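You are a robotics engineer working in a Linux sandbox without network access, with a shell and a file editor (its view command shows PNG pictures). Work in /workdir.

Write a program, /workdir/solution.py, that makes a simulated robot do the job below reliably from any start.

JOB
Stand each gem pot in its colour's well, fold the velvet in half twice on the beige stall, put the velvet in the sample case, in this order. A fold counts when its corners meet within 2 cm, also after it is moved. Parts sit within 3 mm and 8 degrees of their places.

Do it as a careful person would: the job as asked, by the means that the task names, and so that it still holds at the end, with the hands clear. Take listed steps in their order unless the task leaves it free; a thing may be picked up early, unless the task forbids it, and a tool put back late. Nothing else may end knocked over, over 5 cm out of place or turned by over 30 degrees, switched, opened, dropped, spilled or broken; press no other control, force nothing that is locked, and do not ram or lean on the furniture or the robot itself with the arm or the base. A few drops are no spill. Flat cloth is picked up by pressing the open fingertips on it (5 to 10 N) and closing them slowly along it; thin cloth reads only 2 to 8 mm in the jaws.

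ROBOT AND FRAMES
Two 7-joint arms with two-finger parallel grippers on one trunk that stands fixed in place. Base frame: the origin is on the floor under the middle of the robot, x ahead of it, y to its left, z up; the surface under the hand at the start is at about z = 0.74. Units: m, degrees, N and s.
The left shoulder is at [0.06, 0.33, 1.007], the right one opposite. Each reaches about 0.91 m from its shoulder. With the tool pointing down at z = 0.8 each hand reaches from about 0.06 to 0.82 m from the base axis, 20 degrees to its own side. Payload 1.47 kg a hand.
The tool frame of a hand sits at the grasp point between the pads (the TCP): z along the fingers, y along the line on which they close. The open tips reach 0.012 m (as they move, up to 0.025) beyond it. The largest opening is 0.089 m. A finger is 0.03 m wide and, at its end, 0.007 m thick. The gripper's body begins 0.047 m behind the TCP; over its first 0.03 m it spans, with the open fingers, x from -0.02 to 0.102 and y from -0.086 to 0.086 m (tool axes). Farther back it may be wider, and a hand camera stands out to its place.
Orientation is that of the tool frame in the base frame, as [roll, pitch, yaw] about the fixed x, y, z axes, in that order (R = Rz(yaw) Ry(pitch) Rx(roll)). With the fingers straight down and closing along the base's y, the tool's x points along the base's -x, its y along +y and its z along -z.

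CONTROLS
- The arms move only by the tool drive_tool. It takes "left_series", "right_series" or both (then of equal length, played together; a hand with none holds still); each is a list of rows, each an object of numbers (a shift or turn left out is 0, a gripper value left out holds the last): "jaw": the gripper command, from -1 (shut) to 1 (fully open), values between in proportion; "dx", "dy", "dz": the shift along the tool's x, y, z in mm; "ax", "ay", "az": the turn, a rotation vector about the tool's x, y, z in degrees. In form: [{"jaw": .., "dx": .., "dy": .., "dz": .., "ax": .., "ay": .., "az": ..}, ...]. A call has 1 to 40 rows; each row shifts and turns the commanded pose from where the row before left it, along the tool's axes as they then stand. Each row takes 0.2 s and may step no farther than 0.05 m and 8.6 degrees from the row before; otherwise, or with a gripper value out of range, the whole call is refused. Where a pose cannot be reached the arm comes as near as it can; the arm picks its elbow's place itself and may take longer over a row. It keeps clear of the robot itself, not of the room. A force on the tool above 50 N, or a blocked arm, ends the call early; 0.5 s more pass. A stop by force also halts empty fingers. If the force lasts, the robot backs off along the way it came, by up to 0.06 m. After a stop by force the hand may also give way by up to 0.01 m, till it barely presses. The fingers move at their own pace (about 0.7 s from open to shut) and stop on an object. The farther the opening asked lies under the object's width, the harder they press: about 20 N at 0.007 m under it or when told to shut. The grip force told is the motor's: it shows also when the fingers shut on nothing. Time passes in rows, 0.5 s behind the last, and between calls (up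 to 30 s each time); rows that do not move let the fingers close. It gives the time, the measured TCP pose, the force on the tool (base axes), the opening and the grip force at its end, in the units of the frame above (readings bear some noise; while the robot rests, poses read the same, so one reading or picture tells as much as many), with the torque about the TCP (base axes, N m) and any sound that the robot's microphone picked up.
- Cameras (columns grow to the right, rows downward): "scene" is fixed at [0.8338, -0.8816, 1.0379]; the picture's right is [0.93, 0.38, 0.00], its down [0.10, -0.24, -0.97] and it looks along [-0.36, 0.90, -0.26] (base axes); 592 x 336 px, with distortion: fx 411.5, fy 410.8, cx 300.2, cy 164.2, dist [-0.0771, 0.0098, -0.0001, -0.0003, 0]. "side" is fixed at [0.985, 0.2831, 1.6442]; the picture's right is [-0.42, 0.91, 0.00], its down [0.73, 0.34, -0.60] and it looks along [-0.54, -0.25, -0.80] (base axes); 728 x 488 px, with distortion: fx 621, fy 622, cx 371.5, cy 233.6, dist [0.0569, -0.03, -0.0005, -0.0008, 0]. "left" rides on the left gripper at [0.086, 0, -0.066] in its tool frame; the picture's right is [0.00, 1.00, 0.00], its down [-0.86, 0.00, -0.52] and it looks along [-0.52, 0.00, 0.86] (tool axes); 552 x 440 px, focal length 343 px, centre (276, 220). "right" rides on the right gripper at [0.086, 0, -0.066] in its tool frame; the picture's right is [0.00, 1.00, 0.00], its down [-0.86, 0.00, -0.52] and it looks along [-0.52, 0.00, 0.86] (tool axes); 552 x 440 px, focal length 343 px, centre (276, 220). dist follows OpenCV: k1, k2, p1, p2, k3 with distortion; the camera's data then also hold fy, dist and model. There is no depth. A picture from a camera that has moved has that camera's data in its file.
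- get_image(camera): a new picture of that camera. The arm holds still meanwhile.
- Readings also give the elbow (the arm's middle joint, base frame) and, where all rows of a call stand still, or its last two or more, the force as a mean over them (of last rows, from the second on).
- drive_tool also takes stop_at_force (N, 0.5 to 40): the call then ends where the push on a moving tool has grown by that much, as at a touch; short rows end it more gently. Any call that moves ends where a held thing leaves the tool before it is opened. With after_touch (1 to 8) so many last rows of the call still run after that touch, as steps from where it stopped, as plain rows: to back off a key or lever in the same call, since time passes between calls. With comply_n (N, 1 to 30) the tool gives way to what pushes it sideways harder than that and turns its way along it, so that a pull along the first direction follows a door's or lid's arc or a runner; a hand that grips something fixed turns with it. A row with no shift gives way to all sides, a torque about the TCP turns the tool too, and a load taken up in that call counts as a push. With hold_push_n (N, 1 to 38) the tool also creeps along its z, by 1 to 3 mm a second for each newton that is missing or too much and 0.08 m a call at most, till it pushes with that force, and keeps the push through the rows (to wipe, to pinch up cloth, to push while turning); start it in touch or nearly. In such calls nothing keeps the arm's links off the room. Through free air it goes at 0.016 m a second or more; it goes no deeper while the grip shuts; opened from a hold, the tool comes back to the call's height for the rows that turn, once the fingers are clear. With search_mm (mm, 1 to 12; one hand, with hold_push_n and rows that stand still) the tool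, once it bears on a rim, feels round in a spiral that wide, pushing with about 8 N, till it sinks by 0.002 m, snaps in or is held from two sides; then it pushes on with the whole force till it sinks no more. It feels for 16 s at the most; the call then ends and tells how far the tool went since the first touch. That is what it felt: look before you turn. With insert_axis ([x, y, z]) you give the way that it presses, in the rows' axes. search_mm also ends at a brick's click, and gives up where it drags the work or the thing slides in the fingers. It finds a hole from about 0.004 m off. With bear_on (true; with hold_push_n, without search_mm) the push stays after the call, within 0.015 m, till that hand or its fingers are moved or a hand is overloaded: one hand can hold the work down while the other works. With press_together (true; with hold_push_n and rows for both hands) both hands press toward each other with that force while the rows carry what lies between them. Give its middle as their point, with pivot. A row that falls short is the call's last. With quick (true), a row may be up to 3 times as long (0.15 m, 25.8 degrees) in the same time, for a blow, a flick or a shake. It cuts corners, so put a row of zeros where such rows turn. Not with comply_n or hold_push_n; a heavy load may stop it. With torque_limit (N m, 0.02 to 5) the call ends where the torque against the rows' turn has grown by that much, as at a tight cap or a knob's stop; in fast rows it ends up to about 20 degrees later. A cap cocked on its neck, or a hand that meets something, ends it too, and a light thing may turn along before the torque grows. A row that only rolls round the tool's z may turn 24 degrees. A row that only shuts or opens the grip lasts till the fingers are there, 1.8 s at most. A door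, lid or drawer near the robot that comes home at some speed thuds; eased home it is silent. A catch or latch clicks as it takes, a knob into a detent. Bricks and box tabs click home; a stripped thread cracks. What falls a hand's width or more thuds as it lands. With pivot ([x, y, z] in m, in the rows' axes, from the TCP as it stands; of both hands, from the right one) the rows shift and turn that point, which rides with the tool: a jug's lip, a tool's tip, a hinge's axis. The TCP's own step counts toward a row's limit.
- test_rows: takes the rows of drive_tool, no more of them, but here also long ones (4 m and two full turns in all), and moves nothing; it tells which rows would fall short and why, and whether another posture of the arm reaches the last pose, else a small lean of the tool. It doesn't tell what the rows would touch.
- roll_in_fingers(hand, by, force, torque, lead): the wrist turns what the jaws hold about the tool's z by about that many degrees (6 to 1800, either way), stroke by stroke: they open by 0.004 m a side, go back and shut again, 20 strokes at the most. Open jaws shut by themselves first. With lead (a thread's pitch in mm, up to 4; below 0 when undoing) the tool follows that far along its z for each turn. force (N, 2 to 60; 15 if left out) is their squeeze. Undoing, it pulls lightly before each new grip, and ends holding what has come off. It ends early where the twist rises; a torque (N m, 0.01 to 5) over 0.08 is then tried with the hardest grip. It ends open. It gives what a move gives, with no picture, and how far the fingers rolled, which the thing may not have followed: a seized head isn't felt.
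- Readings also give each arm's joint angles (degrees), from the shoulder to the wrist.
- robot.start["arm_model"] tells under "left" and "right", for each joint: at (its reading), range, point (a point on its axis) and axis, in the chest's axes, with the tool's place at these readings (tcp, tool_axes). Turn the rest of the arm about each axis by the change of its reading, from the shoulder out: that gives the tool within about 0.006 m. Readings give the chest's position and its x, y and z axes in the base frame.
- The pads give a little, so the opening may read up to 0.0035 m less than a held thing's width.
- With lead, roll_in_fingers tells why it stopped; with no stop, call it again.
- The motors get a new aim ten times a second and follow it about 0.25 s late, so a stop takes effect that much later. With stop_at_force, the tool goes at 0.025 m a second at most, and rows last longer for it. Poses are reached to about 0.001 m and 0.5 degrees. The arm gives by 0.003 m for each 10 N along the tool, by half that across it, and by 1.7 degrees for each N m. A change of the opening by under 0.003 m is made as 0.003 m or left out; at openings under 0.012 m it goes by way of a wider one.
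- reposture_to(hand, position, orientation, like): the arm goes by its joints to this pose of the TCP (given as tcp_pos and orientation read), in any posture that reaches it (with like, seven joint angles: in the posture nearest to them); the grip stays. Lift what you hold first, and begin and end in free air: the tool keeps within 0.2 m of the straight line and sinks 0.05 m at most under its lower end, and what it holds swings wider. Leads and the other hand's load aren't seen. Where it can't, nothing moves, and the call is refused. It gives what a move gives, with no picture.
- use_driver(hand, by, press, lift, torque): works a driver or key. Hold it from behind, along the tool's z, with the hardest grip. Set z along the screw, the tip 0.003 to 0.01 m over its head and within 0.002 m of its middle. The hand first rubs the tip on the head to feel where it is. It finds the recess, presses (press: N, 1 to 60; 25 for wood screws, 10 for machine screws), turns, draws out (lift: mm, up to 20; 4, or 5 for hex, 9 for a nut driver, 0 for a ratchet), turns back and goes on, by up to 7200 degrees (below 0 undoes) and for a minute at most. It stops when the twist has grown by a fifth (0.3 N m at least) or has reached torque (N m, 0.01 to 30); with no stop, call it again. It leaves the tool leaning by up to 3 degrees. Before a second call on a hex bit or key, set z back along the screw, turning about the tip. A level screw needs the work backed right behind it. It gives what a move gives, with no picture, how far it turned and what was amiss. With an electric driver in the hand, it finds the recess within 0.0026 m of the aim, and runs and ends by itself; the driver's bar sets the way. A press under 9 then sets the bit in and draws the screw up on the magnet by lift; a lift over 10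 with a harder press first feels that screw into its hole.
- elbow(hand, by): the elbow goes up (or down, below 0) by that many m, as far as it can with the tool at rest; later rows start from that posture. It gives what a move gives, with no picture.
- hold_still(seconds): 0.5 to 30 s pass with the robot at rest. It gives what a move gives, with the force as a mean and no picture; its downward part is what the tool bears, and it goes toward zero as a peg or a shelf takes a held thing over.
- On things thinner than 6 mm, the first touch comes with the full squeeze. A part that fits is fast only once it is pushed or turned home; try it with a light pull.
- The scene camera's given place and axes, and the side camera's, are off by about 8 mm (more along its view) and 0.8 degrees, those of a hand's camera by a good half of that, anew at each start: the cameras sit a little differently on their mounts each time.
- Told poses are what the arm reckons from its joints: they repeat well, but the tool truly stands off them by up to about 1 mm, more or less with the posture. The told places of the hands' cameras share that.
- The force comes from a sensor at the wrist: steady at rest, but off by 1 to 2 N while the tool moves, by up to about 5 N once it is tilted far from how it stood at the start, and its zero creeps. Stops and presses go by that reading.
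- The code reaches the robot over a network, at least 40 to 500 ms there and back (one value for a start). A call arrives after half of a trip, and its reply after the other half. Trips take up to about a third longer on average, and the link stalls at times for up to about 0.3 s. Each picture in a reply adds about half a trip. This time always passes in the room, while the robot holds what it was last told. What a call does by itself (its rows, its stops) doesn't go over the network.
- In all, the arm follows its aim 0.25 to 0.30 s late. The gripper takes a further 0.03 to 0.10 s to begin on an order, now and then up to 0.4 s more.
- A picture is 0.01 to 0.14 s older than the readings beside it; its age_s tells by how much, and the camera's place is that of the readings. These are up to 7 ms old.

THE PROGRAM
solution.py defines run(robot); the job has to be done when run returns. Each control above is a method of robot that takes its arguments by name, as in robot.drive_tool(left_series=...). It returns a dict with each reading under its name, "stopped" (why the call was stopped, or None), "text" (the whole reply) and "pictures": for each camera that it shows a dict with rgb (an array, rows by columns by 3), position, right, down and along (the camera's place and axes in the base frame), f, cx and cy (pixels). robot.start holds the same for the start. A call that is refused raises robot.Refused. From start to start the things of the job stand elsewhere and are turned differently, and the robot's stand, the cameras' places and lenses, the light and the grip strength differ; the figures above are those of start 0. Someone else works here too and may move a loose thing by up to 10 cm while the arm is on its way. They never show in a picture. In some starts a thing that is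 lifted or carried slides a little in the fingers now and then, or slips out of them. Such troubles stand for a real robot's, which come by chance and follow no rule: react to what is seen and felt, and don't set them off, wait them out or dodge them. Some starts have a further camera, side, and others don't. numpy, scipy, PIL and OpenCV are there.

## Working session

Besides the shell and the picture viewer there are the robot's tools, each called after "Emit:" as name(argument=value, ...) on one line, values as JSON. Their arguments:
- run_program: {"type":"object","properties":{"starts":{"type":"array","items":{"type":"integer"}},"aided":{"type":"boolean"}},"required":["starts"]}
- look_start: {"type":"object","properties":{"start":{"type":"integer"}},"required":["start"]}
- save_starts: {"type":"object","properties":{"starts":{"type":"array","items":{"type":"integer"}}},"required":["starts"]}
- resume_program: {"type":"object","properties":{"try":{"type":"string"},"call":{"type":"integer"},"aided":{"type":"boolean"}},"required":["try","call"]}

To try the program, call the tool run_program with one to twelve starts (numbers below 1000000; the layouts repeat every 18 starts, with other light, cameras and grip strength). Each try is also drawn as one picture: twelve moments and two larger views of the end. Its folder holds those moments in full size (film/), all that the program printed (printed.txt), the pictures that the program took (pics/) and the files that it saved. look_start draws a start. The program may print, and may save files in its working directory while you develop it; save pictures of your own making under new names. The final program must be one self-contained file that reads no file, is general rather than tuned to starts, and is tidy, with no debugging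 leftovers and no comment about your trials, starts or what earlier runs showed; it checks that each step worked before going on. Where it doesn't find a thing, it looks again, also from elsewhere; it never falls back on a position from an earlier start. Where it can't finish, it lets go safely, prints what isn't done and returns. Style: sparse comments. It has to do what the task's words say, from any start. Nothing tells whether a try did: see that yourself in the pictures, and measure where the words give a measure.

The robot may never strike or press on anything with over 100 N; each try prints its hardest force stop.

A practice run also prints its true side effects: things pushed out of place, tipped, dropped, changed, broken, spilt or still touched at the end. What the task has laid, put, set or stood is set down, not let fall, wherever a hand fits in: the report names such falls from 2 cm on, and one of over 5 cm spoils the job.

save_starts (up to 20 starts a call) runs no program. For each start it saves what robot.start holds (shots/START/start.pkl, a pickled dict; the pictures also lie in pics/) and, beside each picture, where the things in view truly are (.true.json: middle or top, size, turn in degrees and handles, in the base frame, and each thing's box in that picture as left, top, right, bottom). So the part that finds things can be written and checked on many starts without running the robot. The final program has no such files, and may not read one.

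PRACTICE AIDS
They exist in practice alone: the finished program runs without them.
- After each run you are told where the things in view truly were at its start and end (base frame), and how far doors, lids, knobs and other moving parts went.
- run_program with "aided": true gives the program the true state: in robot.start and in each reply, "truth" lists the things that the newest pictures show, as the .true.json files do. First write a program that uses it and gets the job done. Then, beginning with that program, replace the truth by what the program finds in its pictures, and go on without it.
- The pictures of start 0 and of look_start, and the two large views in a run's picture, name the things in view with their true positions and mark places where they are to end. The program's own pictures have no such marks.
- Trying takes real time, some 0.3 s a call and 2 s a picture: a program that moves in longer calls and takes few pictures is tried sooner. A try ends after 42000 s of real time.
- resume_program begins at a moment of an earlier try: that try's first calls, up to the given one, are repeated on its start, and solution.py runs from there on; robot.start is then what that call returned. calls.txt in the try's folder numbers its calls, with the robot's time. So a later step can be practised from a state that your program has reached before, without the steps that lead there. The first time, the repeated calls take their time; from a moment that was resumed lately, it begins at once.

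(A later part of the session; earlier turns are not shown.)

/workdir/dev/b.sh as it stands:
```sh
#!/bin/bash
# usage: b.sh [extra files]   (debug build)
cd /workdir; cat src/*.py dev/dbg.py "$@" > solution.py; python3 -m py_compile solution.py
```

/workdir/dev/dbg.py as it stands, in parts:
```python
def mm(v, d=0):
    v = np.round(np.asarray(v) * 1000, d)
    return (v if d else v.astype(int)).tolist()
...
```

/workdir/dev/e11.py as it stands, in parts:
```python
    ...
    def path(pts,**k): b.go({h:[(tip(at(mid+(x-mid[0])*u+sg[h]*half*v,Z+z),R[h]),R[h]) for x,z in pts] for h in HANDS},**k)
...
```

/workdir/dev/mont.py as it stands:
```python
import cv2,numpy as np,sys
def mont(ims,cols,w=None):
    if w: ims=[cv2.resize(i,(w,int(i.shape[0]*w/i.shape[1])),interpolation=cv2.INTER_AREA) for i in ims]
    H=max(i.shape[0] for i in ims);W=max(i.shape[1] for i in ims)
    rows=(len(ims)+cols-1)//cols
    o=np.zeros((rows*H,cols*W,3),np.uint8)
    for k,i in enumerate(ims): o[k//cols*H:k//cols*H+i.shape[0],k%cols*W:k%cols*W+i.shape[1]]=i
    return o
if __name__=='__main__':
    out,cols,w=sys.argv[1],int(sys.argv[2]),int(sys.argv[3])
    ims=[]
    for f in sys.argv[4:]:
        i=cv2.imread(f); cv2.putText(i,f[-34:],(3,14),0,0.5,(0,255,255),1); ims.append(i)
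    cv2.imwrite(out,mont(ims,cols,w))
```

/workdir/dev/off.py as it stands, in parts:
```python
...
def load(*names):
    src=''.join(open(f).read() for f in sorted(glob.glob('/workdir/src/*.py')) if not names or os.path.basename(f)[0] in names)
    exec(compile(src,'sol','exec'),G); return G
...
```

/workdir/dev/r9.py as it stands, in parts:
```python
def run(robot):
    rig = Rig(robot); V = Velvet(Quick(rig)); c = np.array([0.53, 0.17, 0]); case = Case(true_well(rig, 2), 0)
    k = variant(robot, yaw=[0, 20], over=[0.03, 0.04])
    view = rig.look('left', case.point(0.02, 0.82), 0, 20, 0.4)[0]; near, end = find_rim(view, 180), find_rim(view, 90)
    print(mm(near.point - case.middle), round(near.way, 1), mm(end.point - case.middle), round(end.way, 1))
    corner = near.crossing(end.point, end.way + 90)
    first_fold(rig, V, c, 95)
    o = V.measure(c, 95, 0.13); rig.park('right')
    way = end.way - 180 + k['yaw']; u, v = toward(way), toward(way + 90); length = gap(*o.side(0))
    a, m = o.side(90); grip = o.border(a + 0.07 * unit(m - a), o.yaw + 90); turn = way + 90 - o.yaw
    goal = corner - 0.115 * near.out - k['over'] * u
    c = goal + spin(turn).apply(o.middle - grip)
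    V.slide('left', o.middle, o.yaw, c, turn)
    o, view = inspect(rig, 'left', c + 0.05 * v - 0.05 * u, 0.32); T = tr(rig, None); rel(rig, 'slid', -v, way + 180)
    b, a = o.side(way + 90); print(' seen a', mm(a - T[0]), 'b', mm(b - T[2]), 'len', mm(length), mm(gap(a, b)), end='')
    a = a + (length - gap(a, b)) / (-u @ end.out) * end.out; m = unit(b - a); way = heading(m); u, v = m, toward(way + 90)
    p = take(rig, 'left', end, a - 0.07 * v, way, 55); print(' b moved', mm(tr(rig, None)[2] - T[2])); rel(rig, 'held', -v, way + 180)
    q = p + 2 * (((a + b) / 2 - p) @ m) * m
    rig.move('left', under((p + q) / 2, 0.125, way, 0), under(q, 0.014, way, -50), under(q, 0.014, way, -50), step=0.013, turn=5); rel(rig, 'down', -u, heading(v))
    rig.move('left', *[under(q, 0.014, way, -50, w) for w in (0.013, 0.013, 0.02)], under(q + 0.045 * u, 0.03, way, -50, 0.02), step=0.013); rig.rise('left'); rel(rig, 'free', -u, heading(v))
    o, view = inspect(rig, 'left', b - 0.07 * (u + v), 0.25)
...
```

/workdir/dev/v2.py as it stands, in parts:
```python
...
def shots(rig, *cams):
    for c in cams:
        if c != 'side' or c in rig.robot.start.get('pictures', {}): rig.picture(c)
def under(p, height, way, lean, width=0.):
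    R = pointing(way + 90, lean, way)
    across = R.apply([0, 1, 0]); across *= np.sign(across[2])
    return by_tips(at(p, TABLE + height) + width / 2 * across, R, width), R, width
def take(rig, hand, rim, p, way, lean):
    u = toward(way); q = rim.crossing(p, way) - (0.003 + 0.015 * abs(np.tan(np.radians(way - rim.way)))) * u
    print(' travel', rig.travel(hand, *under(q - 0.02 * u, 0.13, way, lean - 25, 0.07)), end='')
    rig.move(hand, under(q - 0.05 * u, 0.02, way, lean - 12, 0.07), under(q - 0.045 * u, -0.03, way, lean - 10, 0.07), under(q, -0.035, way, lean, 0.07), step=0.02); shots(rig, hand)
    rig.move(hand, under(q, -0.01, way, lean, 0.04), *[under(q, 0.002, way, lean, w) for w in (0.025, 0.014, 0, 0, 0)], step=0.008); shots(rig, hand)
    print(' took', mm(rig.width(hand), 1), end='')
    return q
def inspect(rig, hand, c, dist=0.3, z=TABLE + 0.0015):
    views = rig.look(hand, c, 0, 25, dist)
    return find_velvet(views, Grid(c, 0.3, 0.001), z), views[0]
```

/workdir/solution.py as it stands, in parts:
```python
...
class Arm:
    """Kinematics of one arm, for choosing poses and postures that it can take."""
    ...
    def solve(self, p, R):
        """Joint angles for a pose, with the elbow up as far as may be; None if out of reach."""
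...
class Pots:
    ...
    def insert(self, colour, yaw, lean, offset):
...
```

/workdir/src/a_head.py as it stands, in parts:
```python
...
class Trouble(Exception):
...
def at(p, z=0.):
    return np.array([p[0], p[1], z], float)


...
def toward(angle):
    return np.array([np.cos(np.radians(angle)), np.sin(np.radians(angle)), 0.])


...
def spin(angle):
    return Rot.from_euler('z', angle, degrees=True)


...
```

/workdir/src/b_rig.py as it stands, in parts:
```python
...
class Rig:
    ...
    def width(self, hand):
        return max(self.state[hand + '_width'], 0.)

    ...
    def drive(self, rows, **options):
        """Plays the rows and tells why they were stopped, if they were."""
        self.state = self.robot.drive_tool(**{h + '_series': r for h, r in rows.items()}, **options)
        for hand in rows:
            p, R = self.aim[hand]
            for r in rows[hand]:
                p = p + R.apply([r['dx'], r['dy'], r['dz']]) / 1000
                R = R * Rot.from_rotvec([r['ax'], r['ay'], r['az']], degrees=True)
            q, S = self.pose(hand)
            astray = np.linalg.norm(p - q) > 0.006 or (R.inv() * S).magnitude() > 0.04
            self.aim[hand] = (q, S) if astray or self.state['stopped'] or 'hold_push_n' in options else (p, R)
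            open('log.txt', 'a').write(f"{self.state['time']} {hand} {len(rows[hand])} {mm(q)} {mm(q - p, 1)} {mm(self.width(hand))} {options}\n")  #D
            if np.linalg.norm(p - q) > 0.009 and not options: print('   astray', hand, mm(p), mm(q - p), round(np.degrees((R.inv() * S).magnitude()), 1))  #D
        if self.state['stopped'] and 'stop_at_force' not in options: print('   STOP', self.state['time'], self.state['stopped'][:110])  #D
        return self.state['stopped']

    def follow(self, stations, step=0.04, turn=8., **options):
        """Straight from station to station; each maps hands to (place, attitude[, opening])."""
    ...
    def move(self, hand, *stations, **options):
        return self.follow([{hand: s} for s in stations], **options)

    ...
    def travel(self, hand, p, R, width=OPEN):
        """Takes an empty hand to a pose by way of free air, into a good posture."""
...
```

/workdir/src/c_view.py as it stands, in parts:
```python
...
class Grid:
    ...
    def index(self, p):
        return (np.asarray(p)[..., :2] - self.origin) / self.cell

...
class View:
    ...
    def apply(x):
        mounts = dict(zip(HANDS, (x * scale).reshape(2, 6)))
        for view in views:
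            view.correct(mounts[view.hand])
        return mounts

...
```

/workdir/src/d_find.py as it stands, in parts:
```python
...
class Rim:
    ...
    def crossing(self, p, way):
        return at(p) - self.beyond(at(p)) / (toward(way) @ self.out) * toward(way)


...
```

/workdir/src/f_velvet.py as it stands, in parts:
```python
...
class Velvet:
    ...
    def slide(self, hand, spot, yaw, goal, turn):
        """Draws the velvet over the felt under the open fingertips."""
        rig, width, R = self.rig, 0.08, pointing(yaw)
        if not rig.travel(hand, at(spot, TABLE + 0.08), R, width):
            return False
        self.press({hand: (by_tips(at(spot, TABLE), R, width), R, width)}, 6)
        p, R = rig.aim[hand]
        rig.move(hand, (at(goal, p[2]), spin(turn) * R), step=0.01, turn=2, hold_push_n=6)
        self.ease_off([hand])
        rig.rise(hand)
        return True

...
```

Emit:
run_program(starts=[7,25,43], aided=true)

```text
start 7: the program ran to its end; ended at 174 s after 86 calls; force stops 1, the hardest at 67 N; side effects: none; picture: runs/038_start7/film.png
truly, at the start (base frame, m): red gem pot middle [0.553, -0.074, 0.757], turned -138.0 degrees; yellow gem pot middle [0.466, -0.109, 0.757], turned 13.0 degrees; green gem pot middle [0.491, -0.2, 0.757], turned -8.0 degrees; blue gem pot middle [0.371, -0.101, 0.757], turned 75.0 degrees; black gem pot middle [0.612, -0.198, 0.757], turned -77.0 degrees; velvet middle [0.481, 0.211, 0.74], its own corners [[0.383, 0.426, 0.741], [0.272, 0.122, 0.741], [0.573, 0.006, 0.741], [0.684, 0.309, 0.741]], 100% lying open; beige stall top [0.585, -0.04, 0.74], turned -90.0 degrees; sample case top [0.48, -0.355, 0.746], turned -90.0 degrees; sample case middle [0.448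, -0.355, 0.755], turned -90.0 degrees
truly, at the end (base frame, m): red gem pot middle [0.553, -0.074, 0.757], turned -138.0 degrees; yellow gem pot middle [0.466, -0.109, 0.757], turned 13.0 degrees; green gem pot middle [0.491, -0.2, 0.757], turned -8.0 degrees; blue gem pot middle [0.371, -0.101, 0.757], turned 75.0 degrees; black gem pot middle [0.612, -0.198, 0.757], turned -77.0 degrees; velvet middle [0.381, 0.425, 0.744], its own corners [[0.332, 0.329, 0.753], [0.346, 0.328, 0.741], [0.34, 0.326, 0.742], [0.331, 0.327, 0.746]], 26% lying open; beige stall top [0.585, -0.04, 0.74], turned -90.0 degrees; sample case top [0.48, -0.355, 0.746], turned -90.0 degrees; sample case middle [0.448, -0.355, 0.755], turned -90.0 degrees; bracelet roll middle [0.87, -0.43, 0.776], turned -89.0 degrees
{'yaw': 0, 'over': 0.04}
[-100, 755, 0] 179.5 [84, 923, 0] 89.9
  widths [1.9, 1.9] | free o[-1,-1] l[-7,-6] top 16
 | slid o[-1,-1] l[6,-6] seen a [-1, -8, -706] b [-2, -1, -742] len 328 300 travel True took 2.4 b moved [-1, 3, 0]
 | held o[3,-1] l[12,-6] | down s[-26,19,25,-18] t[-9,10,9,-11] SP 70 | free s[4,-8,-2,6] t[-4,3,2,-2] SP 18 top 24
 | slid s[1,1,-1,-1] t[5,-9,-3,6] SP 18 travel True   astray left [373, 592, 756] [-1, -17, -15] 0.5
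   STOP 146.7 stopped in row 5 (left hand): the force on the tool passed its limit at 67 N (the readings are from after the 
 took 45.6 | held s[1,1,-1,-1] t[5,-9,-3,6] SP 18
 | hang s[2,0,-2,0] t[5,-9,-3,6] SP 18 | laid s[2,0,-2,0] t[5,-9,-3,6] SP 18 | free s[2,0,-2,0] t[5,-9,-3,6] SP 18 top 23

start 25: the program ran to its end; ended at 170 s after 87 calls; force stops 11, the hardest at 66 N; side effects: viewing cloth is still touched; picture: runs/038_start25/film.png
truly, at the start (base frame, m): red gem pot middle [0.553, -0.074, 0.757], turned -138.0 degrees; yellow gem pot middle [0.466, -0.109, 0.757], turned 13.0 degrees; green gem pot middle [0.491, -0.2, 0.757], turned -8.0 degrees; blue gem pot middle [0.371, -0.101, 0.757], turned 75.0 degrees; black gem pot middle [0.612, -0.199, 0.757], turned -77.0 degrees; velvet middle [0.481, 0.211, 0.74], its own corners [[0.383, 0.426, 0.741], [0.272, 0.122, 0.741], [0.573, 0.005, 0.741], [0.684, 0.309, 0.741]], 100% lying open; beige stall top [0.585, -0.04, 0.74], turned -90.0 degrees; sample case top [0.48, -0.355, 0.746], turned -90.0 degrees; sample case middle [0.448, -0.355, 0.755], turned -90.0 degrees
truly, at the end (base frame, m): red gem pot middle [0.553, -0.074, 0.757], turned -138.0 degrees; yellow gem pot middle [0.466, -0.109, 0.757], turned 13.0 degrees; green gem pot middle [0.491, -0.2, 0.757], turned -8.0 degrees; blue gem pot middle [0.371, -0.101, 0.757], turned 75.0 degrees; black gem pot middle [0.612, -0.199, 0.757], turned -77.0 degrees; velvet middle [0.446, 0.465, 0.742], its own corners [[0.577, 0.337, 0.741], [0.274, 0.447, 0.741], [0.271, 0.452, 0.742], [0.57, 0.338, 0.741]], 53% lying open; beige stall top [0.585, -0.04, 0.74], turned -90.0 degrees; sample case top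 [0.48, -0.355, 0.746], turned -90.0 degrees; sample case middle [0.448, -0.355, 0.755], turned -90.0 degrees; bracelet roll middle [0.87, -0.43, 0.776], turned -89.0 degrees
 923, 0] 89.7
  widths [2.0, 2.0] | free o[1,-4] l[-8,-6] top 16
 | slid o[3,-4] l[1,-5] seen a [9, -12, -698] b [-2, 0, -742] len 325 290 travel True   astray left [352, 595, 756] [4, -17, -15] 1.7
   STOP 102.9 stopped in row 5 (left hand): the force on the tool passed its limit at 66 N (the readings are from after the 
 took 46.0 b moved [0, 0, 0]
 | held o[9,-4] l[16,-5]   astray left [437, 310, 770] [-81, 266, -29] 97.8
   STOP 104.6 stopped in row 4 (left hand): the force on the tool passed its limit at 58 N (the readings are from after the 
 | down o[-11,5] l[5,-4]   astray left [448, 273, 794] [-88, 287, -51] 82.5
   STOP 106.3 stopped in row 5 (left hand): the held thing left the tool; the commanded pose is now the measured one
   astray left [360, 560, 870] [-1, 3, -126] 2.1
   STOP 107.4 stopped in row 2 (left hand): the force on the tool passed its limit at 61 N (the readings are from after the 
   astray left [359, 563, 870] [-1, 1, -126] 1.5
   STOP 108.4 stopped in row 2 (left hand): the force on the tool passed its limit at 65 N (the readings are from after the 
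 | free o[2,5] l[1,-3] top 16
 | slid o[3,6] l[6,1] travel True   astray left [361, 595, 756] [6, -18, -15] 1.3
   STOP 157.4 stopped in row 5 (left hand): the force on the tool passed its limit at 66 N (the readings are from after the 
 took 46.7 | held o[3,6] l[6,1]
   astray left [430, -250, 940] [-64, 828, -201] 20.3
   STOP 158.9 stopped in row 3 (left hand): the force on the tool passed its limit at 60 N (the readings are from after the 
 | hang o[1,5] l[7,3]   astray left [402, 71, 814] [-36, 502, -72] 11.2
   STOP 161.1 stopped in row 5 (left hand): the force on the tool passed its limit at 56 N (the readings are from after the 
 | laid o[1,5] l[7,4]   astray left [397, 179, 762] [-31, 391, -19] 9.8
   STOP 163.1 stopped in row 5 (left hand): the force on the tool passed its limit at 54 N (the readings are from after the 
 | free o[1,5] l[7,3] top 18
   astray left [366, 570, 870] [0, 0, -127] 0.6
   STOP 164.7 stopped in row 2 (left hand): the force on the tool passed its limit at 63 N (the readings are from after the 
   astray left [366, 570, 870] [0, 0, -127] 0.0
   STOP 166.2 stopped in row 2 (left hand): the force on the tool passed its limit at 64 N (the readings are from after the 
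   travel short left [360, 550, 990] stopped (left hand): the force on the tool passed its limit at 60 N (the readings are from after the stop); the commanded pose is now the measured one

start 43: the program ran to its end; ended at 173 s after 87 calls; force stops 3, the hardest at 69 N; side effects: none; picture: runs/038_start43/film.png
truly, at the start (base frame, m): red gem pot middle [0.553, -0.074, 0.757], turned -138.0 degrees; yellow gem pot middle [0.466, -0.109, 0.757], turned 13.0 degrees; green gem pot middle [0.491, -0.2, 0.757], turned -8.0 degrees; blue gem pot middle [0.371, -0.101, 0.757], turned 75.0 degrees; black gem pot middle [0.612, -0.199, 0.757], turned -77.0 degrees; velvet middle [0.481, 0.211, 0.74], its own corners [[0.383, 0.426, 0.741], [0.272, 0.122, 0.741], [0.573, 0.005, 0.741], [0.684, 0.309, 0.741]], 100% lying open; beige stall top [0.585, -0.04, 0.74], turned -90.0 degrees; sample case top [0.48, -0.355, 0.746], turned -90.0 degrees; sample case middle [0.448, -0.355, 0.755], turned -90.0 degrees
truly, at the end (base frame, m): red gem pot middle [0.553, -0.074, 0.757], turned -138.0 degrees; yellow gem pot middle [0.466, -0.109, 0.757], turned 13.0 degrees; green gem pot middle [0.491, -0.2, 0.757], turned -8.0 degrees; blue gem pot middle [0.371, -0.101, 0.757], turned 75.0 degrees; black gem pot middle [0.612, -0.199, 0.757], turned -77.0 degrees; velvet middle [0.401, 0.437, 0.742], its own corners [[0.538, 0.316, 0.741], [0.232, 0.411, 0.741], [0.226, 0.413, 0.743], [0.53, 0.316, 0.741]], 53% lying open; beige stall top [0.585, -0.04, 0.74], turned -90.0 degrees; sample case top [0.48, -0.355, 0.746], turned -90.0 degrees; sample case middle [0.448, -0.355, 0.755], turned -90.0 degrees; bracelet roll middle [0.87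, -0.43, 0.776], turned -89.0 degrees
{'yaw': 0, 'over': 0.03}
[-101, 754, 0] 180.2 [87, 923, 0] 90.3
  widths [2.0, 2.0] | free o[1,-1] l[-7,-8] top 16
 | slid o[1,0] l[-1,-7] seen a [-2, -7, -718] b [-1, 0, -742] len 329 314 travel True   astray left [351, 591, 756] [-2, -20, -16] 0.5
   STOP 94.5 stopped in row 4 (left hand): the force on the tool passed its limit at 69 N (the readings are from after the 
 took 45.9 b moved [0, 0, 0]
 | held o[1,0] l[0,-7]   astray left [349, 292, 770] [0, 279, -31] 99.9
   STOP 96.2 stopped in row 3 (left hand): the force on the tool passed its limit at 57 N (the readings are from after the 
 | down o[2,6] l[2,0]   astray left [349, 253, 794] [0, 309, -53] 89.5
   STOP 97.6 stopped in row 4 (left hand): the held thing left the tool; the commanded pose is now the measured one
   astray left [349, 562, 870] [-1, 2, -128] 1.2
   STOP 98.8 stopped in row 2 (left hand): the force on the tool passed its limit at 57 N (the readings are from after the 
 | free o[3,7] l[0,0] top 16
 | slid o[0,2] l[8,6] travel True took 0.0 | held o[0,2] l[8,6]
 | hang o[0,2] l[8,6] | laid o[0,2] l[8,6] | free o[0,2] l[8,6] top 16
```

```bash
cd /workdir && python3 dev/mont.py dev/m.png 5 380 $(ls runs/038_start7/pics/*left.png | tail -n +6 | head -7) $(ls runs/038_start43/pics/*left.png | tail -n +6 | head -3); grep -n -B3 -A2 "^94.5" runs/038_start43/log.txt
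```

```text
34-86.5 left 2 [374, 488, 962] [-0.1, 0.1, -0.3] 88 {}
35-90.0 left 2 [351, 570, 904] [-0.2, -0.4, 0.1] 70 {}
36-92.8 left 11 [351, 566, 745] [0.1, 0.1, 0.6] 70 {}
37:94.5 left 9 [350, 572, 740] [-1.5, -19.6, -16.1] 46 {}
38-96.2 left 32 [349, 571, 739] [0.0, 278.5, -30.8] 42 {}
39-97.6 left 28 [349, 562, 742] [-0.3, 308.7, -52.6] 51 {}
```

View /workdir/dev/m.png

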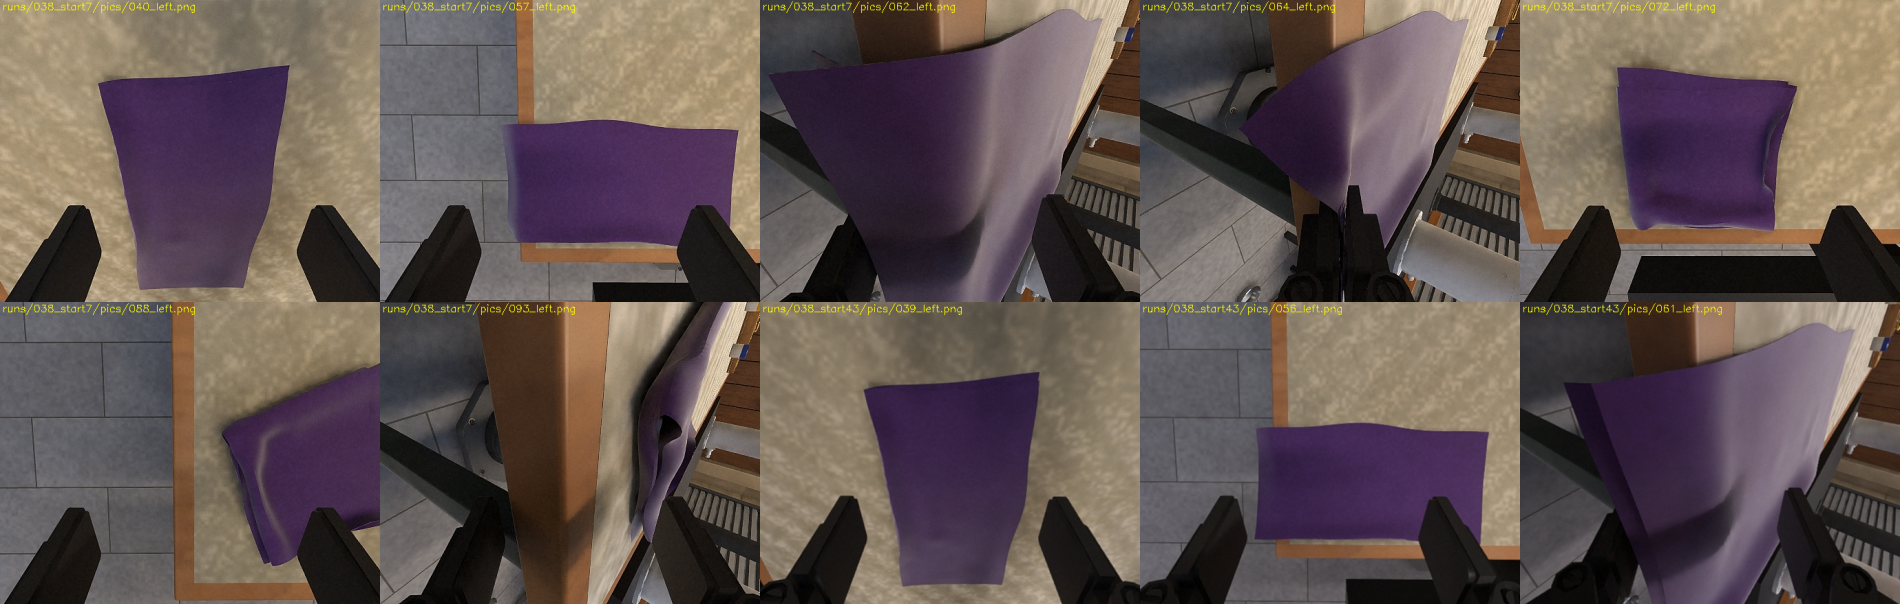

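```bash
cd /workdir && python3 - <<'E'
s=open('src/f_velvet.py').read()
s=s.replace("""        rig.move(hand, (at(goal, p[2]), spin(turn) * R), step=0.01, turn=2, hold_push_n=6)
""","""        rig.move(hand, *[(p + t * at(goal - spot), spin(t * turn) * R) for t in (0.5, 1)], step=0.01, turn=2, hold_push_n=6)
""")
open('src/f_velvet.py','w').write(s)
s=open('src/b_rig.py').read()
s=s.replace("""        return self.state['stopped']

    def follow""","""        if 'passed its limit' in (self.state['stopped'] or ''): raise Trouble('force')  #D
        return self.state['stopped']

    def follow""")
open('src/b_rig.py','w').write(s)
s=open('dev/v2.py').read()
a,b=s.index('def take'),s.index('def inspect')
s=s[:a]+'''def take(rig, hand, rim, p, way, lean, w=0.06):
    u = toward(way); q = rim.crossing(p, way) - (0.004 + 0.015 * abs(np.tan(np.radians(way - rim.way)))) * u
    print(' travel', rig.travel(hand, *under(q - 0.02 * u, 0.13, way, lean - 25, w)), end='')
    rig.move(hand, under(q - 0.035 * u, 0.02, way, lean - 8, w), under(q - 0.035 * u, -0.035, way, lean - 5, w), *[under(q, -0.037, way, lean, w)] * 2, step=0.015); shots(rig, hand)
    q = rim.crossing(p, way) - 0.009 * u
    rig.move(hand, under(q - 0.005 * u, -0.024, way, lean, w), under(q - 0.007 * u, -0.011, way, lean, w), *[under(q, 0.004, way, lean, w)] * 2, step=0.006); shots(rig, hand)
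    rig.move(hand, *[under(q, 0.004, way, lean, x) for x in (*np.linspace(w, 0, 14), 0, 0)], step=0.008); shots(rig, hand)
    print(' took', mm(rig.width(hand), 1), end='')
    return q
'''+s[b:]
open('dev/v2.py','w').write(s)
s=open('dev/r9.py').read()
s=s.replace("over=[0.03, 0.04]","over=[0.024, 0.032]").replace("""c = goal + spin(turn).apply(o.middle - grip)
    V.slide('left', o.middle, o.yaw, c, turn)""","""c = goal + spin(turn).apply(o.middle - grip); spot = o.middle + 0.05 * toward(o.yaw + 90) + 0.01 * toward(o.yaw)
    V.slide('left', spot, o.yaw - 90, goal + spin(turn).apply(spot - grip), turn)""").replace("    print(mm(near.point","    #print(mm(near.point")
open('dev/r9.py','w').write(s)
E
dev/b.sh dev/v2.py dev/r9.py
```

```text
(no output)
```

Emit:
run_program(starts=[7,25,43,61], aided=true)

```text
start 7: the program ran to its end; ended at 191 s after 89 calls; force stops 0; side effects: none; picture: runs/039_start7/film.png
truly, at the start (base frame, m): red gem pot middle [0.553, -0.074, 0.757], turned -138.0 degrees; yellow gem pot middle [0.466, -0.109, 0.757], turned 13.0 degrees; green gem pot middle [0.491, -0.2, 0.757], turned -8.0 degrees; blue gem pot middle [0.371, -0.101, 0.757], turned 75.0 degrees; black gem pot middle [0.612, -0.198, 0.757], turned -77.0 degrees; velvet middle [0.481, 0.211, 0.74], its own corners [[0.383, 0.426, 0.741], [0.272, 0.122, 0.741], [0.573, 0.006, 0.741], [0.684, 0.309, 0.741]], 100% lying open; beige stall top [0.585, -0.04, 0.74], turned -90.0 degrees; sample case top [0.48, -0.355, 0.746], turned -90.0 degrees; sample case middle [0.448, -0.355, 0.755], turned -90.0 degrees
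truly, at the end (base frame, m): red gem pot middle [0.553, -0.074, 0.757], turned -138.0 degrees; yellow gem pot middle [0.466, -0.109, 0.757], turned 13.0 degrees; green gem pot middle [0.491, -0.2, 0.757], turned -8.0 degrees; blue gem pot middle [0.371, -0.101, 0.757], turned 75.0 degrees; black gem pot middle [0.612, -0.198, 0.757], turned -77.0 degrees; velvet middle [0.458, -0.354, 0.751], its own corners [[0.386, -0.272, 0.751], [0.384, -0.279, 0.747], [0.385, -0.269, 0.749], [0.386, -0.276, 0.749]], 27% lying open; beige stall top [0.585, -0.04, 0.74], turned -90.0 degrees; sample case top [0.48, -0.355, 0.746], turned -90.0 degrees; sample case middle [0.448, -0.355, 0.755], turned -90.0 degrees; bracelet roll middle [0.87, -0.43, 0.776], turned -89.0 degrees
{'yaw': 0, 'over': 0.032}
  widths [1.9, 1.9] | free o[4,-1] l[-9,-9] top 17
 | slid o[4,-2] l[-1,-9] seen a [3, -6, -715] b [-2, -1, -742] len 330 316 travel True took 2.4 b moved [0, 0, 0]
 | held o[5,-2] l[-9,-9] | down s[4,-6,4,-2] t[-5,5,3,-2] SP 28 | free s[5,-7,3,-1] t[-3,3,1,-2] SP 13 top 30
 | slid s[5,-7,3,-1] t[-1,2,1,-1] SP 12 travel True took 3.6 | held s[0,-1,4,-2] t[0,0,1,-1] SP 23
 | hang s[-2,3,3,-3] t[0,0,1,0] SP 24 | laid s[-5,4,3,-3] t[0,-1,1,0] SP 26 | free s[2,-5,5,-2] t[-1,1,0,-1] SP 10 top 36

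start 25: the program ran to its end; ended at 210 s after 91 calls; force stops 0; side effects: none; picture: runs/039_start25/film.png
truly, at the start (base frame, m): red gem pot middle [0.553, -0.074, 0.757], turned -138.0 degrees; yellow gem pot middle [0.466, -0.109, 0.757], turned 13.0 degrees; green gem pot middle [0.491, -0.2, 0.757], turned -8.0 degrees; blue gem pot middle [0.371, -0.101, 0.757], turned 75.0 degrees; black gem pot middle [0.612, -0.199, 0.757], turned -77.0 degrees; velvet middle [0.481, 0.211, 0.74], its own corners [[0.383, 0.426, 0.741], [0.272, 0.122, 0.741], [0.573, 0.005, 0.741], [0.684, 0.309, 0.741]], 100% lying open; beige stall top [0.585, -0.04, 0.74], turned -90.0 degrees; sample case top [0.48, -0.355, 0.746], turned -90.0 degrees; sample case middle [0.448, -0.355, 0.755], turned -90.0 degrees
truly, at the end (base frame, m): red gem pot middle [0.553, -0.074, 0.757], turned -138.0 degrees; yellow gem pot middle [0.466, -0.109, 0.757], turned 13.0 degrees; green gem pot middle [0.491, -0.2, 0.757], turned -8.0 degrees; blue gem pot middle [0.371, -0.101, 0.757], turned 75.0 degrees; black gem pot middle [0.612, -0.199, 0.757], turned -77.0 degrees; velvet middle [0.46, -0.366, 0.751], its own corners [[0.393, -0.283, 0.751], [0.388, -0.285, 0.747], [0.389, -0.28, 0.75], [0.399, -0.286, 0.749]], 27% lying open; beige stall top [0.585, -0.04, 0.74], turned -90.0 degrees; sample case top [0.48, -0.355, 0.746], turned -90.0 degrees; sample case middle [0.448, -0.355, 0.755], turned -90.0 degrees; bracelet roll middle [0.87, -0.43, 0.776], turned -89.0 degrees
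{'yaw': 20, 'over': 0.024}
  widths [2.0, 2.0] | free o[0,-2] l[-6,-6] top 16
 | slid o[2,-2] l[0,-6] seen a [7, -12, -704] b [-2, 0, -742] len 325 297 travel True took 2.5 b moved [0, 0, 0]
 | held o[0,-2] l[-5,-6] | down s[2,-2,4,-3] t[-5,5,5,-5] SP 27 | free s[1,-3,3,-1] t[-3,5,4,-6] SP 12 top 27
 | slid s[1,-2,3,-2] t[-1,4,3,-6] SP 10 travel True took 3.5 | held s[0,-2,2,-1] t[0,3,3,-6] SP 10
 | hang s[-1,-2,3,-1] t[0,3,2,-6] SP 10 | laid s[-3,1,2,-1] t[1,3,3,-5] SP 11 | free s[1,-2,3,-3] t[-1,4,3,-7] SP 12 top 27

start 43: the program ran to its end; ended at 206 s after 91 calls; force stops 0; side effects: none; picture: runs/039_start43/film.png
truly, at the start (base frame, m): red gem pot middle [0.553, -0.074, 0.757], turned -138.0 degrees; yellow gem pot middle [0.466, -0.109, 0.757], turned 13.0 degrees; green gem pot middle [0.491, -0.2, 0.757], turned -8.0 degrees; blue gem pot middle [0.371, -0.101, 0.757], turned 75.0 degrees; black gem pot middle [0.612, -0.199, 0.757], turned -77.0 degrees; velvet middle [0.481, 0.211, 0.74], its own corners [[0.383, 0.426, 0.741], [0.272, 0.122, 0.741], [0.573, 0.005, 0.741], [0.684, 0.309, 0.741]], 100% lying open; beige stall top [0.585, -0.04, 0.74], turned -90.0 degrees; sample case top [0.48, -0.355, 0.746], turned -90.0 degrees; sample case middle [0.448, -0.355, 0.755], turned -90.0 degrees
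truly, at the end (base frame, m): red gem pot middle [0.553, -0.074, 0.757], turned -138.0 degrees; yellow gem pot middle [0.466, -0.109, 0.757], turned 13.0 degrees; green gem pot middle [0.491, -0.2, 0.757], turned -8.0 degrees; blue gem pot middle [0.371, -0.101, 0.757], turned 75.0 degrees; black gem pot middle [0.612, -0.199, 0.757], turned -77.0 degrees; velvet middle [0.458, -0.363, 0.752], its own corners [[0.386, -0.283, 0.752], [0.39, -0.282, 0.747], [0.391, -0.276, 0.749], [0.388, -0.285, 0.749]], 26% lying open; beige stall top [0.585, -0.04, 0.74], turned -90.0 degrees; sample case top [0.48, -0.355, 0.746], turned -90.0 degrees; sample case middle [0.448, -0.355, 0.755], turned -90.0 degrees; bracelet roll middle [0.87, -0.43, 0.776], turned -89.0 degrees
{'yaw': 0, 'over': 0.024}
  widths [2.0, 2.0] | free o[0,-1] l[-6,-7] top 16
 | slid o[1,-1] l[-5,-7] seen a [-2, -6, -728] b [-1, 1, -742] len 329 320 travel True took 2.5 b moved [0, 1, 0]
 | held o[1,-1] l[-6,-7] | down s[3,-3,3,-2] t[0,1,0,0] SP 17 | free s[2,-3,3,-2] t[0,0,0,0] SP 7 top 28
   STOP 157.5 stopped in row 4 (left hand): the held thing left the tool; the commanded pose is now the measured one
 | slid s[2,-4,3,-1] t[2,-1,-2,0] SP 11 travel True took 3.6 | held s[1,-2,3,-1] t[3,-1,-2,0] SP 8
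 | hang s[0,-1,3,-1] t[4,-2,-2,1] SP 7 | laid s[-2,1,4,-3] t[4,-4,-2,1] SP 10 | free s[-2,-1,5,-4] t[3,-1,-2,1] SP 9 top 30

start 61: the program ran to its end; ended at 208 s after 91 calls; force stops 0; side effects: none; picture: runs/039_start61/film.png
truly, at the start (base frame, m): red gem pot middle [0.553, -0.074, 0.757], turned -138.0 degrees; yellow gem pot middle [0.466, -0.109, 0.757], turned 13.0 degrees; green gem pot middle [0.491, -0.2, 0.757], turned -8.0 degrees; blue gem pot middle [0.371, -0.101, 0.757], turned 75.0 degrees; black gem pot middle [0.612, -0.199, 0.757], turned -77.0 degrees; velvet middle [0.481, 0.211, 0.74], its own corners [[0.383, 0.426, 0.741], [0.272, 0.122, 0.741], [0.573, 0.005, 0.741], [0.684, 0.309, 0.741]], 100% lying open; beige stall top [0.585, -0.04, 0.74], turned -90.0 degrees; sample case top [0.48, -0.355, 0.746], turned -90.0 degrees; sample case middle [0.448, -0.355, 0.755], turned -90.0 degrees
truly, at the end (base frame, m): red gem pot middle [0.553, -0.074, 0.757], turned -138.0 degrees; yellow gem pot middle [0.466, -0.109, 0.757], turned 13.0 degrees; green gem pot middle [0.491, -0.2, 0.757], turned -8.0 degrees; blue gem pot middle [0.371, -0.101, 0.757], turned 75.0 degrees; black gem pot middle [0.612, -0.199, 0.757], turned -77.0 degrees; velvet middle [0.458, -0.363, 0.75], its own corners [[0.385, -0.285, 0.753], [0.384, -0.283, 0.747], [0.385, -0.279, 0.749], [0.388, -0.288, 0.749]], 28% lying open; beige stall top [0.585, -0.04, 0.74], turned -90.0 degrees; sample case top [0.48, -0.355, 0.746], turned -90.0 degrees; sample case middle [0.448, -0.355, 0.755], turned -90.0 degrees; bracelet roll middle [0.87, -0.43, 0.776], turned -89.0 degrees
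{'yaw': 0, 'over': 0.024}
  widths [2.0, 2.0] | free o[1,-3] l[-7,-6] top 16
 | slid o[2,-2] l[-4,-6] seen a [3, -6, -724] b [-1, 0, -742] len 328 317 travel True took 2.4 b moved [0, 0, 0]
 | held o[1,-2] l[-7,-6] | down s[1,-2,4,-3] t[-4,4,2,-3] SP 23 | free s[1,-2,4,-3] t[-2,4,2,-4] SP 9 top 28
 | slid s[0,-2,5,-3] t[-1,4,1,-3] SP 11 travel True took 3.7 | held s[-1,0,3,-3] t[1,1,1,-3] SP 10
 | hang s[-1,-1,3,-2] t[1,3,0,-4] SP 9 | laid s[-3,5,2,-4] t[1,0,1,-3] SP 12 | free s[-1,1,5,-4] t[0,1,0,-3] SP 9 top 28
```

```bash
cd /workdir && python3 dev/mont.py dev/m.png 7 280 $(for s in 25 43; do ls runs/039_start$s/pics/*.png | grep -v scene | tail -12; done) $(for s in 7 61; do ls runs/039_start$s/pics/*.png | grep -v scene | tail -8 | sed -n '1p;8p'; done)
```

```text
(no output)
```

View /workdir/dev/m.png

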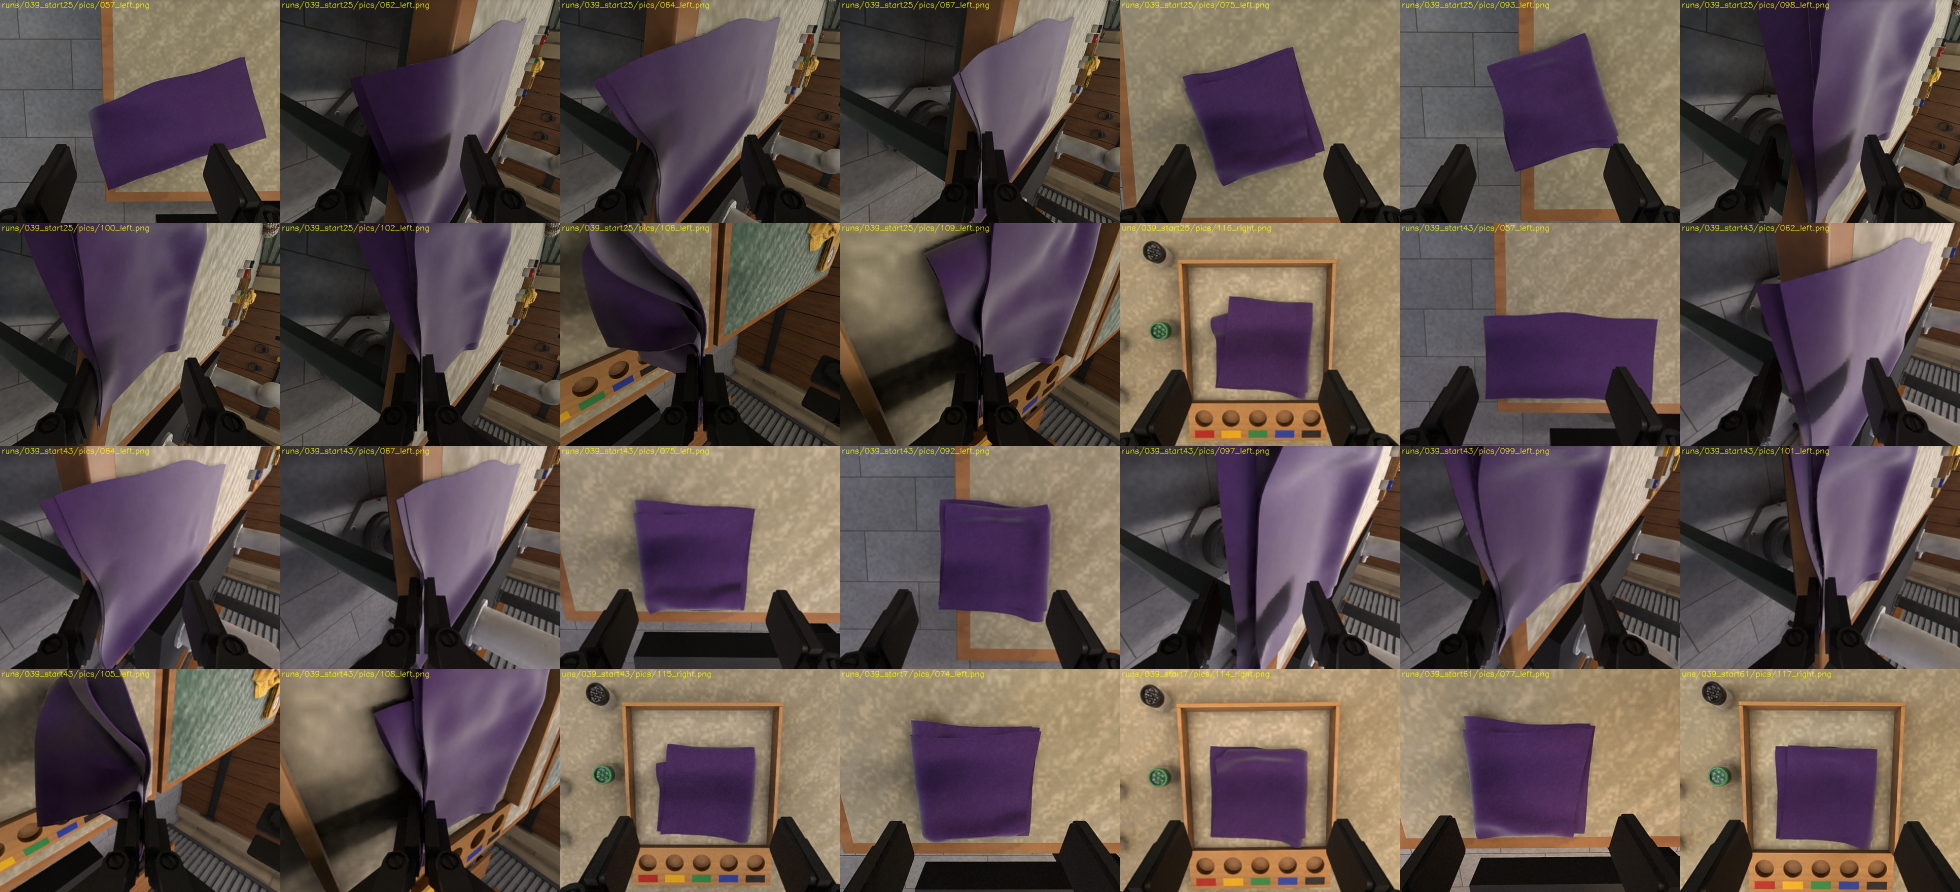

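```bash
cd /workdir && cat > dev/t_reach.py <<'E'
import pickle,sys
sys.path.insert(0,'.')
from solution import *
st=pickle.load(open('shots/0/start.pkl','rb')); arm=Arm(st['arm_model']['left'],np.array(st['chest position']))
print(np.round(arm.points,3).tolist(), arm.tcp)
def ok(p,h,way,lean,w=0):
    P,R,_=under(np.array(p),h,way,lean,w); return arm.solve(P,R) is not None
for xe,yc in [(.39,-.305),(.29,-.205),(.29,-.305),(.34,-.255),(.34,-.355),(.24,-.405),(.24,-.255),(.19,-.355)]:
    print(xe,yc)
    for yaw in (0,10,20,30):
        u=toward(yaw-90); q=np.array([xe+.12,yc+.923,0])
        e=[l for l in(45,50,55,65) if ok(q-.04*u,-.035,yaw-90,l-5,.06) and ok(q-.016*u,-.011,yaw-90,l,.06)]
        b={l:max([d for d in range(-6,16,2) if ok((xe+.24,yc-d/100),.17,yaw-90,l)],default=None) for l in (45,60,75)}
        print('   yaw',yaw,'edge',e,'bay',b,'laid',[l for l in (30,38,45) if ok((xe+.24,yc+.06),.022,yaw-90,l)])
E
python3 dev/t_reach.py
```

```text
[[0.06, 0.33, 1.007], [0.06, 0.33, 1.007], [0.032, 0.347, 1.298], [0.078, 0.322, 1.304], [0.381, 0.154, 1.242], [0.381, 0.154, 1.242], [0.447, 0.117, 1.146]] [0.4472 0.1172 0.9957]
0.39 -0.305
   yaw 0 edge [45, 50, 55] bay {45: -2, 60: 2, 75: 4} laid [30, 38, 45]
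   yaw 10 edge [45, 50, 55, 65] bay {45: 0, 60: 6, 75: 6} laid [30, 38, 45]
   yaw 20 edge [45, 50, 55, 65] bay {45: 2, 60: 6, 75: 8} laid [30, 38, 45]
   yaw 30 edge [45, 50, 55, 65] bay {45: 4, 60: 8, 75: 8} laid [30, 38, 45]
0.29 -0.205
   yaw 0 edge [45, 50] bay {45: 14, 60: 14, 75: 14} laid [30, 38, 45]
   yaw 10 edge [45, 50, 55] bay {45: 14, 60: 14, 75: 14} laid [30, 38, 45]
   yaw 20 edge [45, 50, 55, 65] bay {45: 14, 60: 14, 75: 14} laid [30, 38, 45]
   yaw 30 edge [45, 50, 55, 65] bay {45: 14, 60: 14, 75: 14} laid [30, 38, 45]
0.29 -0.305
   yaw 0 edge [45, 50, 55, 65] bay {45: 8, 60: 12, 75: 14} laid [30, 38, 45]
   yaw 10 edge [45, 50, 55, 65] bay {45: 10, 60: 14, 75: 14} laid [30, 38, 45]
   yaw 20 edge [45, 50, 55, 65] bay {45: 12, 60: 14, 75: 14} laid [30, 38, 45]
   yaw 30 edge [45, 50, 55, 65] bay {45: 12, 60: 14, 75: 14} laid [30, 38, 45]
0.34 -0.255
   yaw 0 edge [45, 50, 55] bay {45: 8, 60: 12, 75: 14} laid [30, 38, 45]
   yaw 10 edge [45, 50, 55, 65] bay {45: 10, 60: 14, 75: 14} laid [30, 38, 45]
   yaw 20 edge [45, 50, 55, 65] bay {45: 12, 60: 14, 75: 14} laid [30, 38, 45]
   yaw 30 edge [45, 50, 55, 65] bay {45: 14, 60: 14, 75: 14} laid [30, 38, 45]
0.34 -0.355
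   yaw 0 edge [45, 50, 55, 65] bay {45: -2, 60: 2, 75: 4} laid [30, 38, 45]
   yaw 10 edge [45, 50, 55, 65] bay {45: 0, 60: 4, 75: 6} laid [30, 38, 45]
   yaw 20 edge [45, 50, 55, 65] bay {45: 2, 60: 6, 75: 8} laid [30, 38, 45]
   yaw 30 edge [45, 50, 55, 65] bay {45: 4, 60: 6, 75: 6} laid [30, 38, 45]
0.24 -0.405
   yaw 0 edge [45, 50, 55, 65] bay {45: 2, 60: 6, 75: 6} laid [30, 38, 45]
   yaw 10 edge [45, 50, 55, 65] bay {45: 4, 60: 6, 75: 8} laid [30, 38, 45]
   yaw 20 edge [45, 50, 55, 65] bay {45: 4, 60: 8, 75: 8} laid [30, 38, 45]
   yaw 30 edge [45, 50, 55, 65] bay {45: 4, 60: 8, 75: 8} laid [30, 38, 45]
0.24 -0.255
   yaw 0 edge [45, 50, 55, 65] bay {45: 14, 60: 14, 75: 14} laid [30, 38, 45]
   yaw 10 edge [45, 50, 55, 65] bay {45: 14, 60: 14, 75: 14} laid [30, 38, 45]
   yaw 20 edge [45, 50, 55, 65] bay {45: 14, 60: 14, 75: 14} laid [30, 38, 45]
   yaw 30 edge [45, 50, 55, 65] bay {45: 14, 60: 14, 75: 14} laid [30, 38, 45]
0.19 -0.355
   yaw 0 edge [45, 50, 55, 65] bay {45: 10, 60: 14, 75: 14} laid [30, 38, 45]
   yaw 10 edge [45, 50, 55, 65] bay {45: 12, 60: 14, 75: 14} laid [30, 38, 45]
   yaw 20 edge [45, 50, 55, 65] bay {45: 12, 60: 14, 75: 14} laid [30, 38, 45]
   yaw 30 edge [45, 50, 55, 65] bay {45: 12, 60: 14, 75: 14} laid [30, 38, 45]
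```

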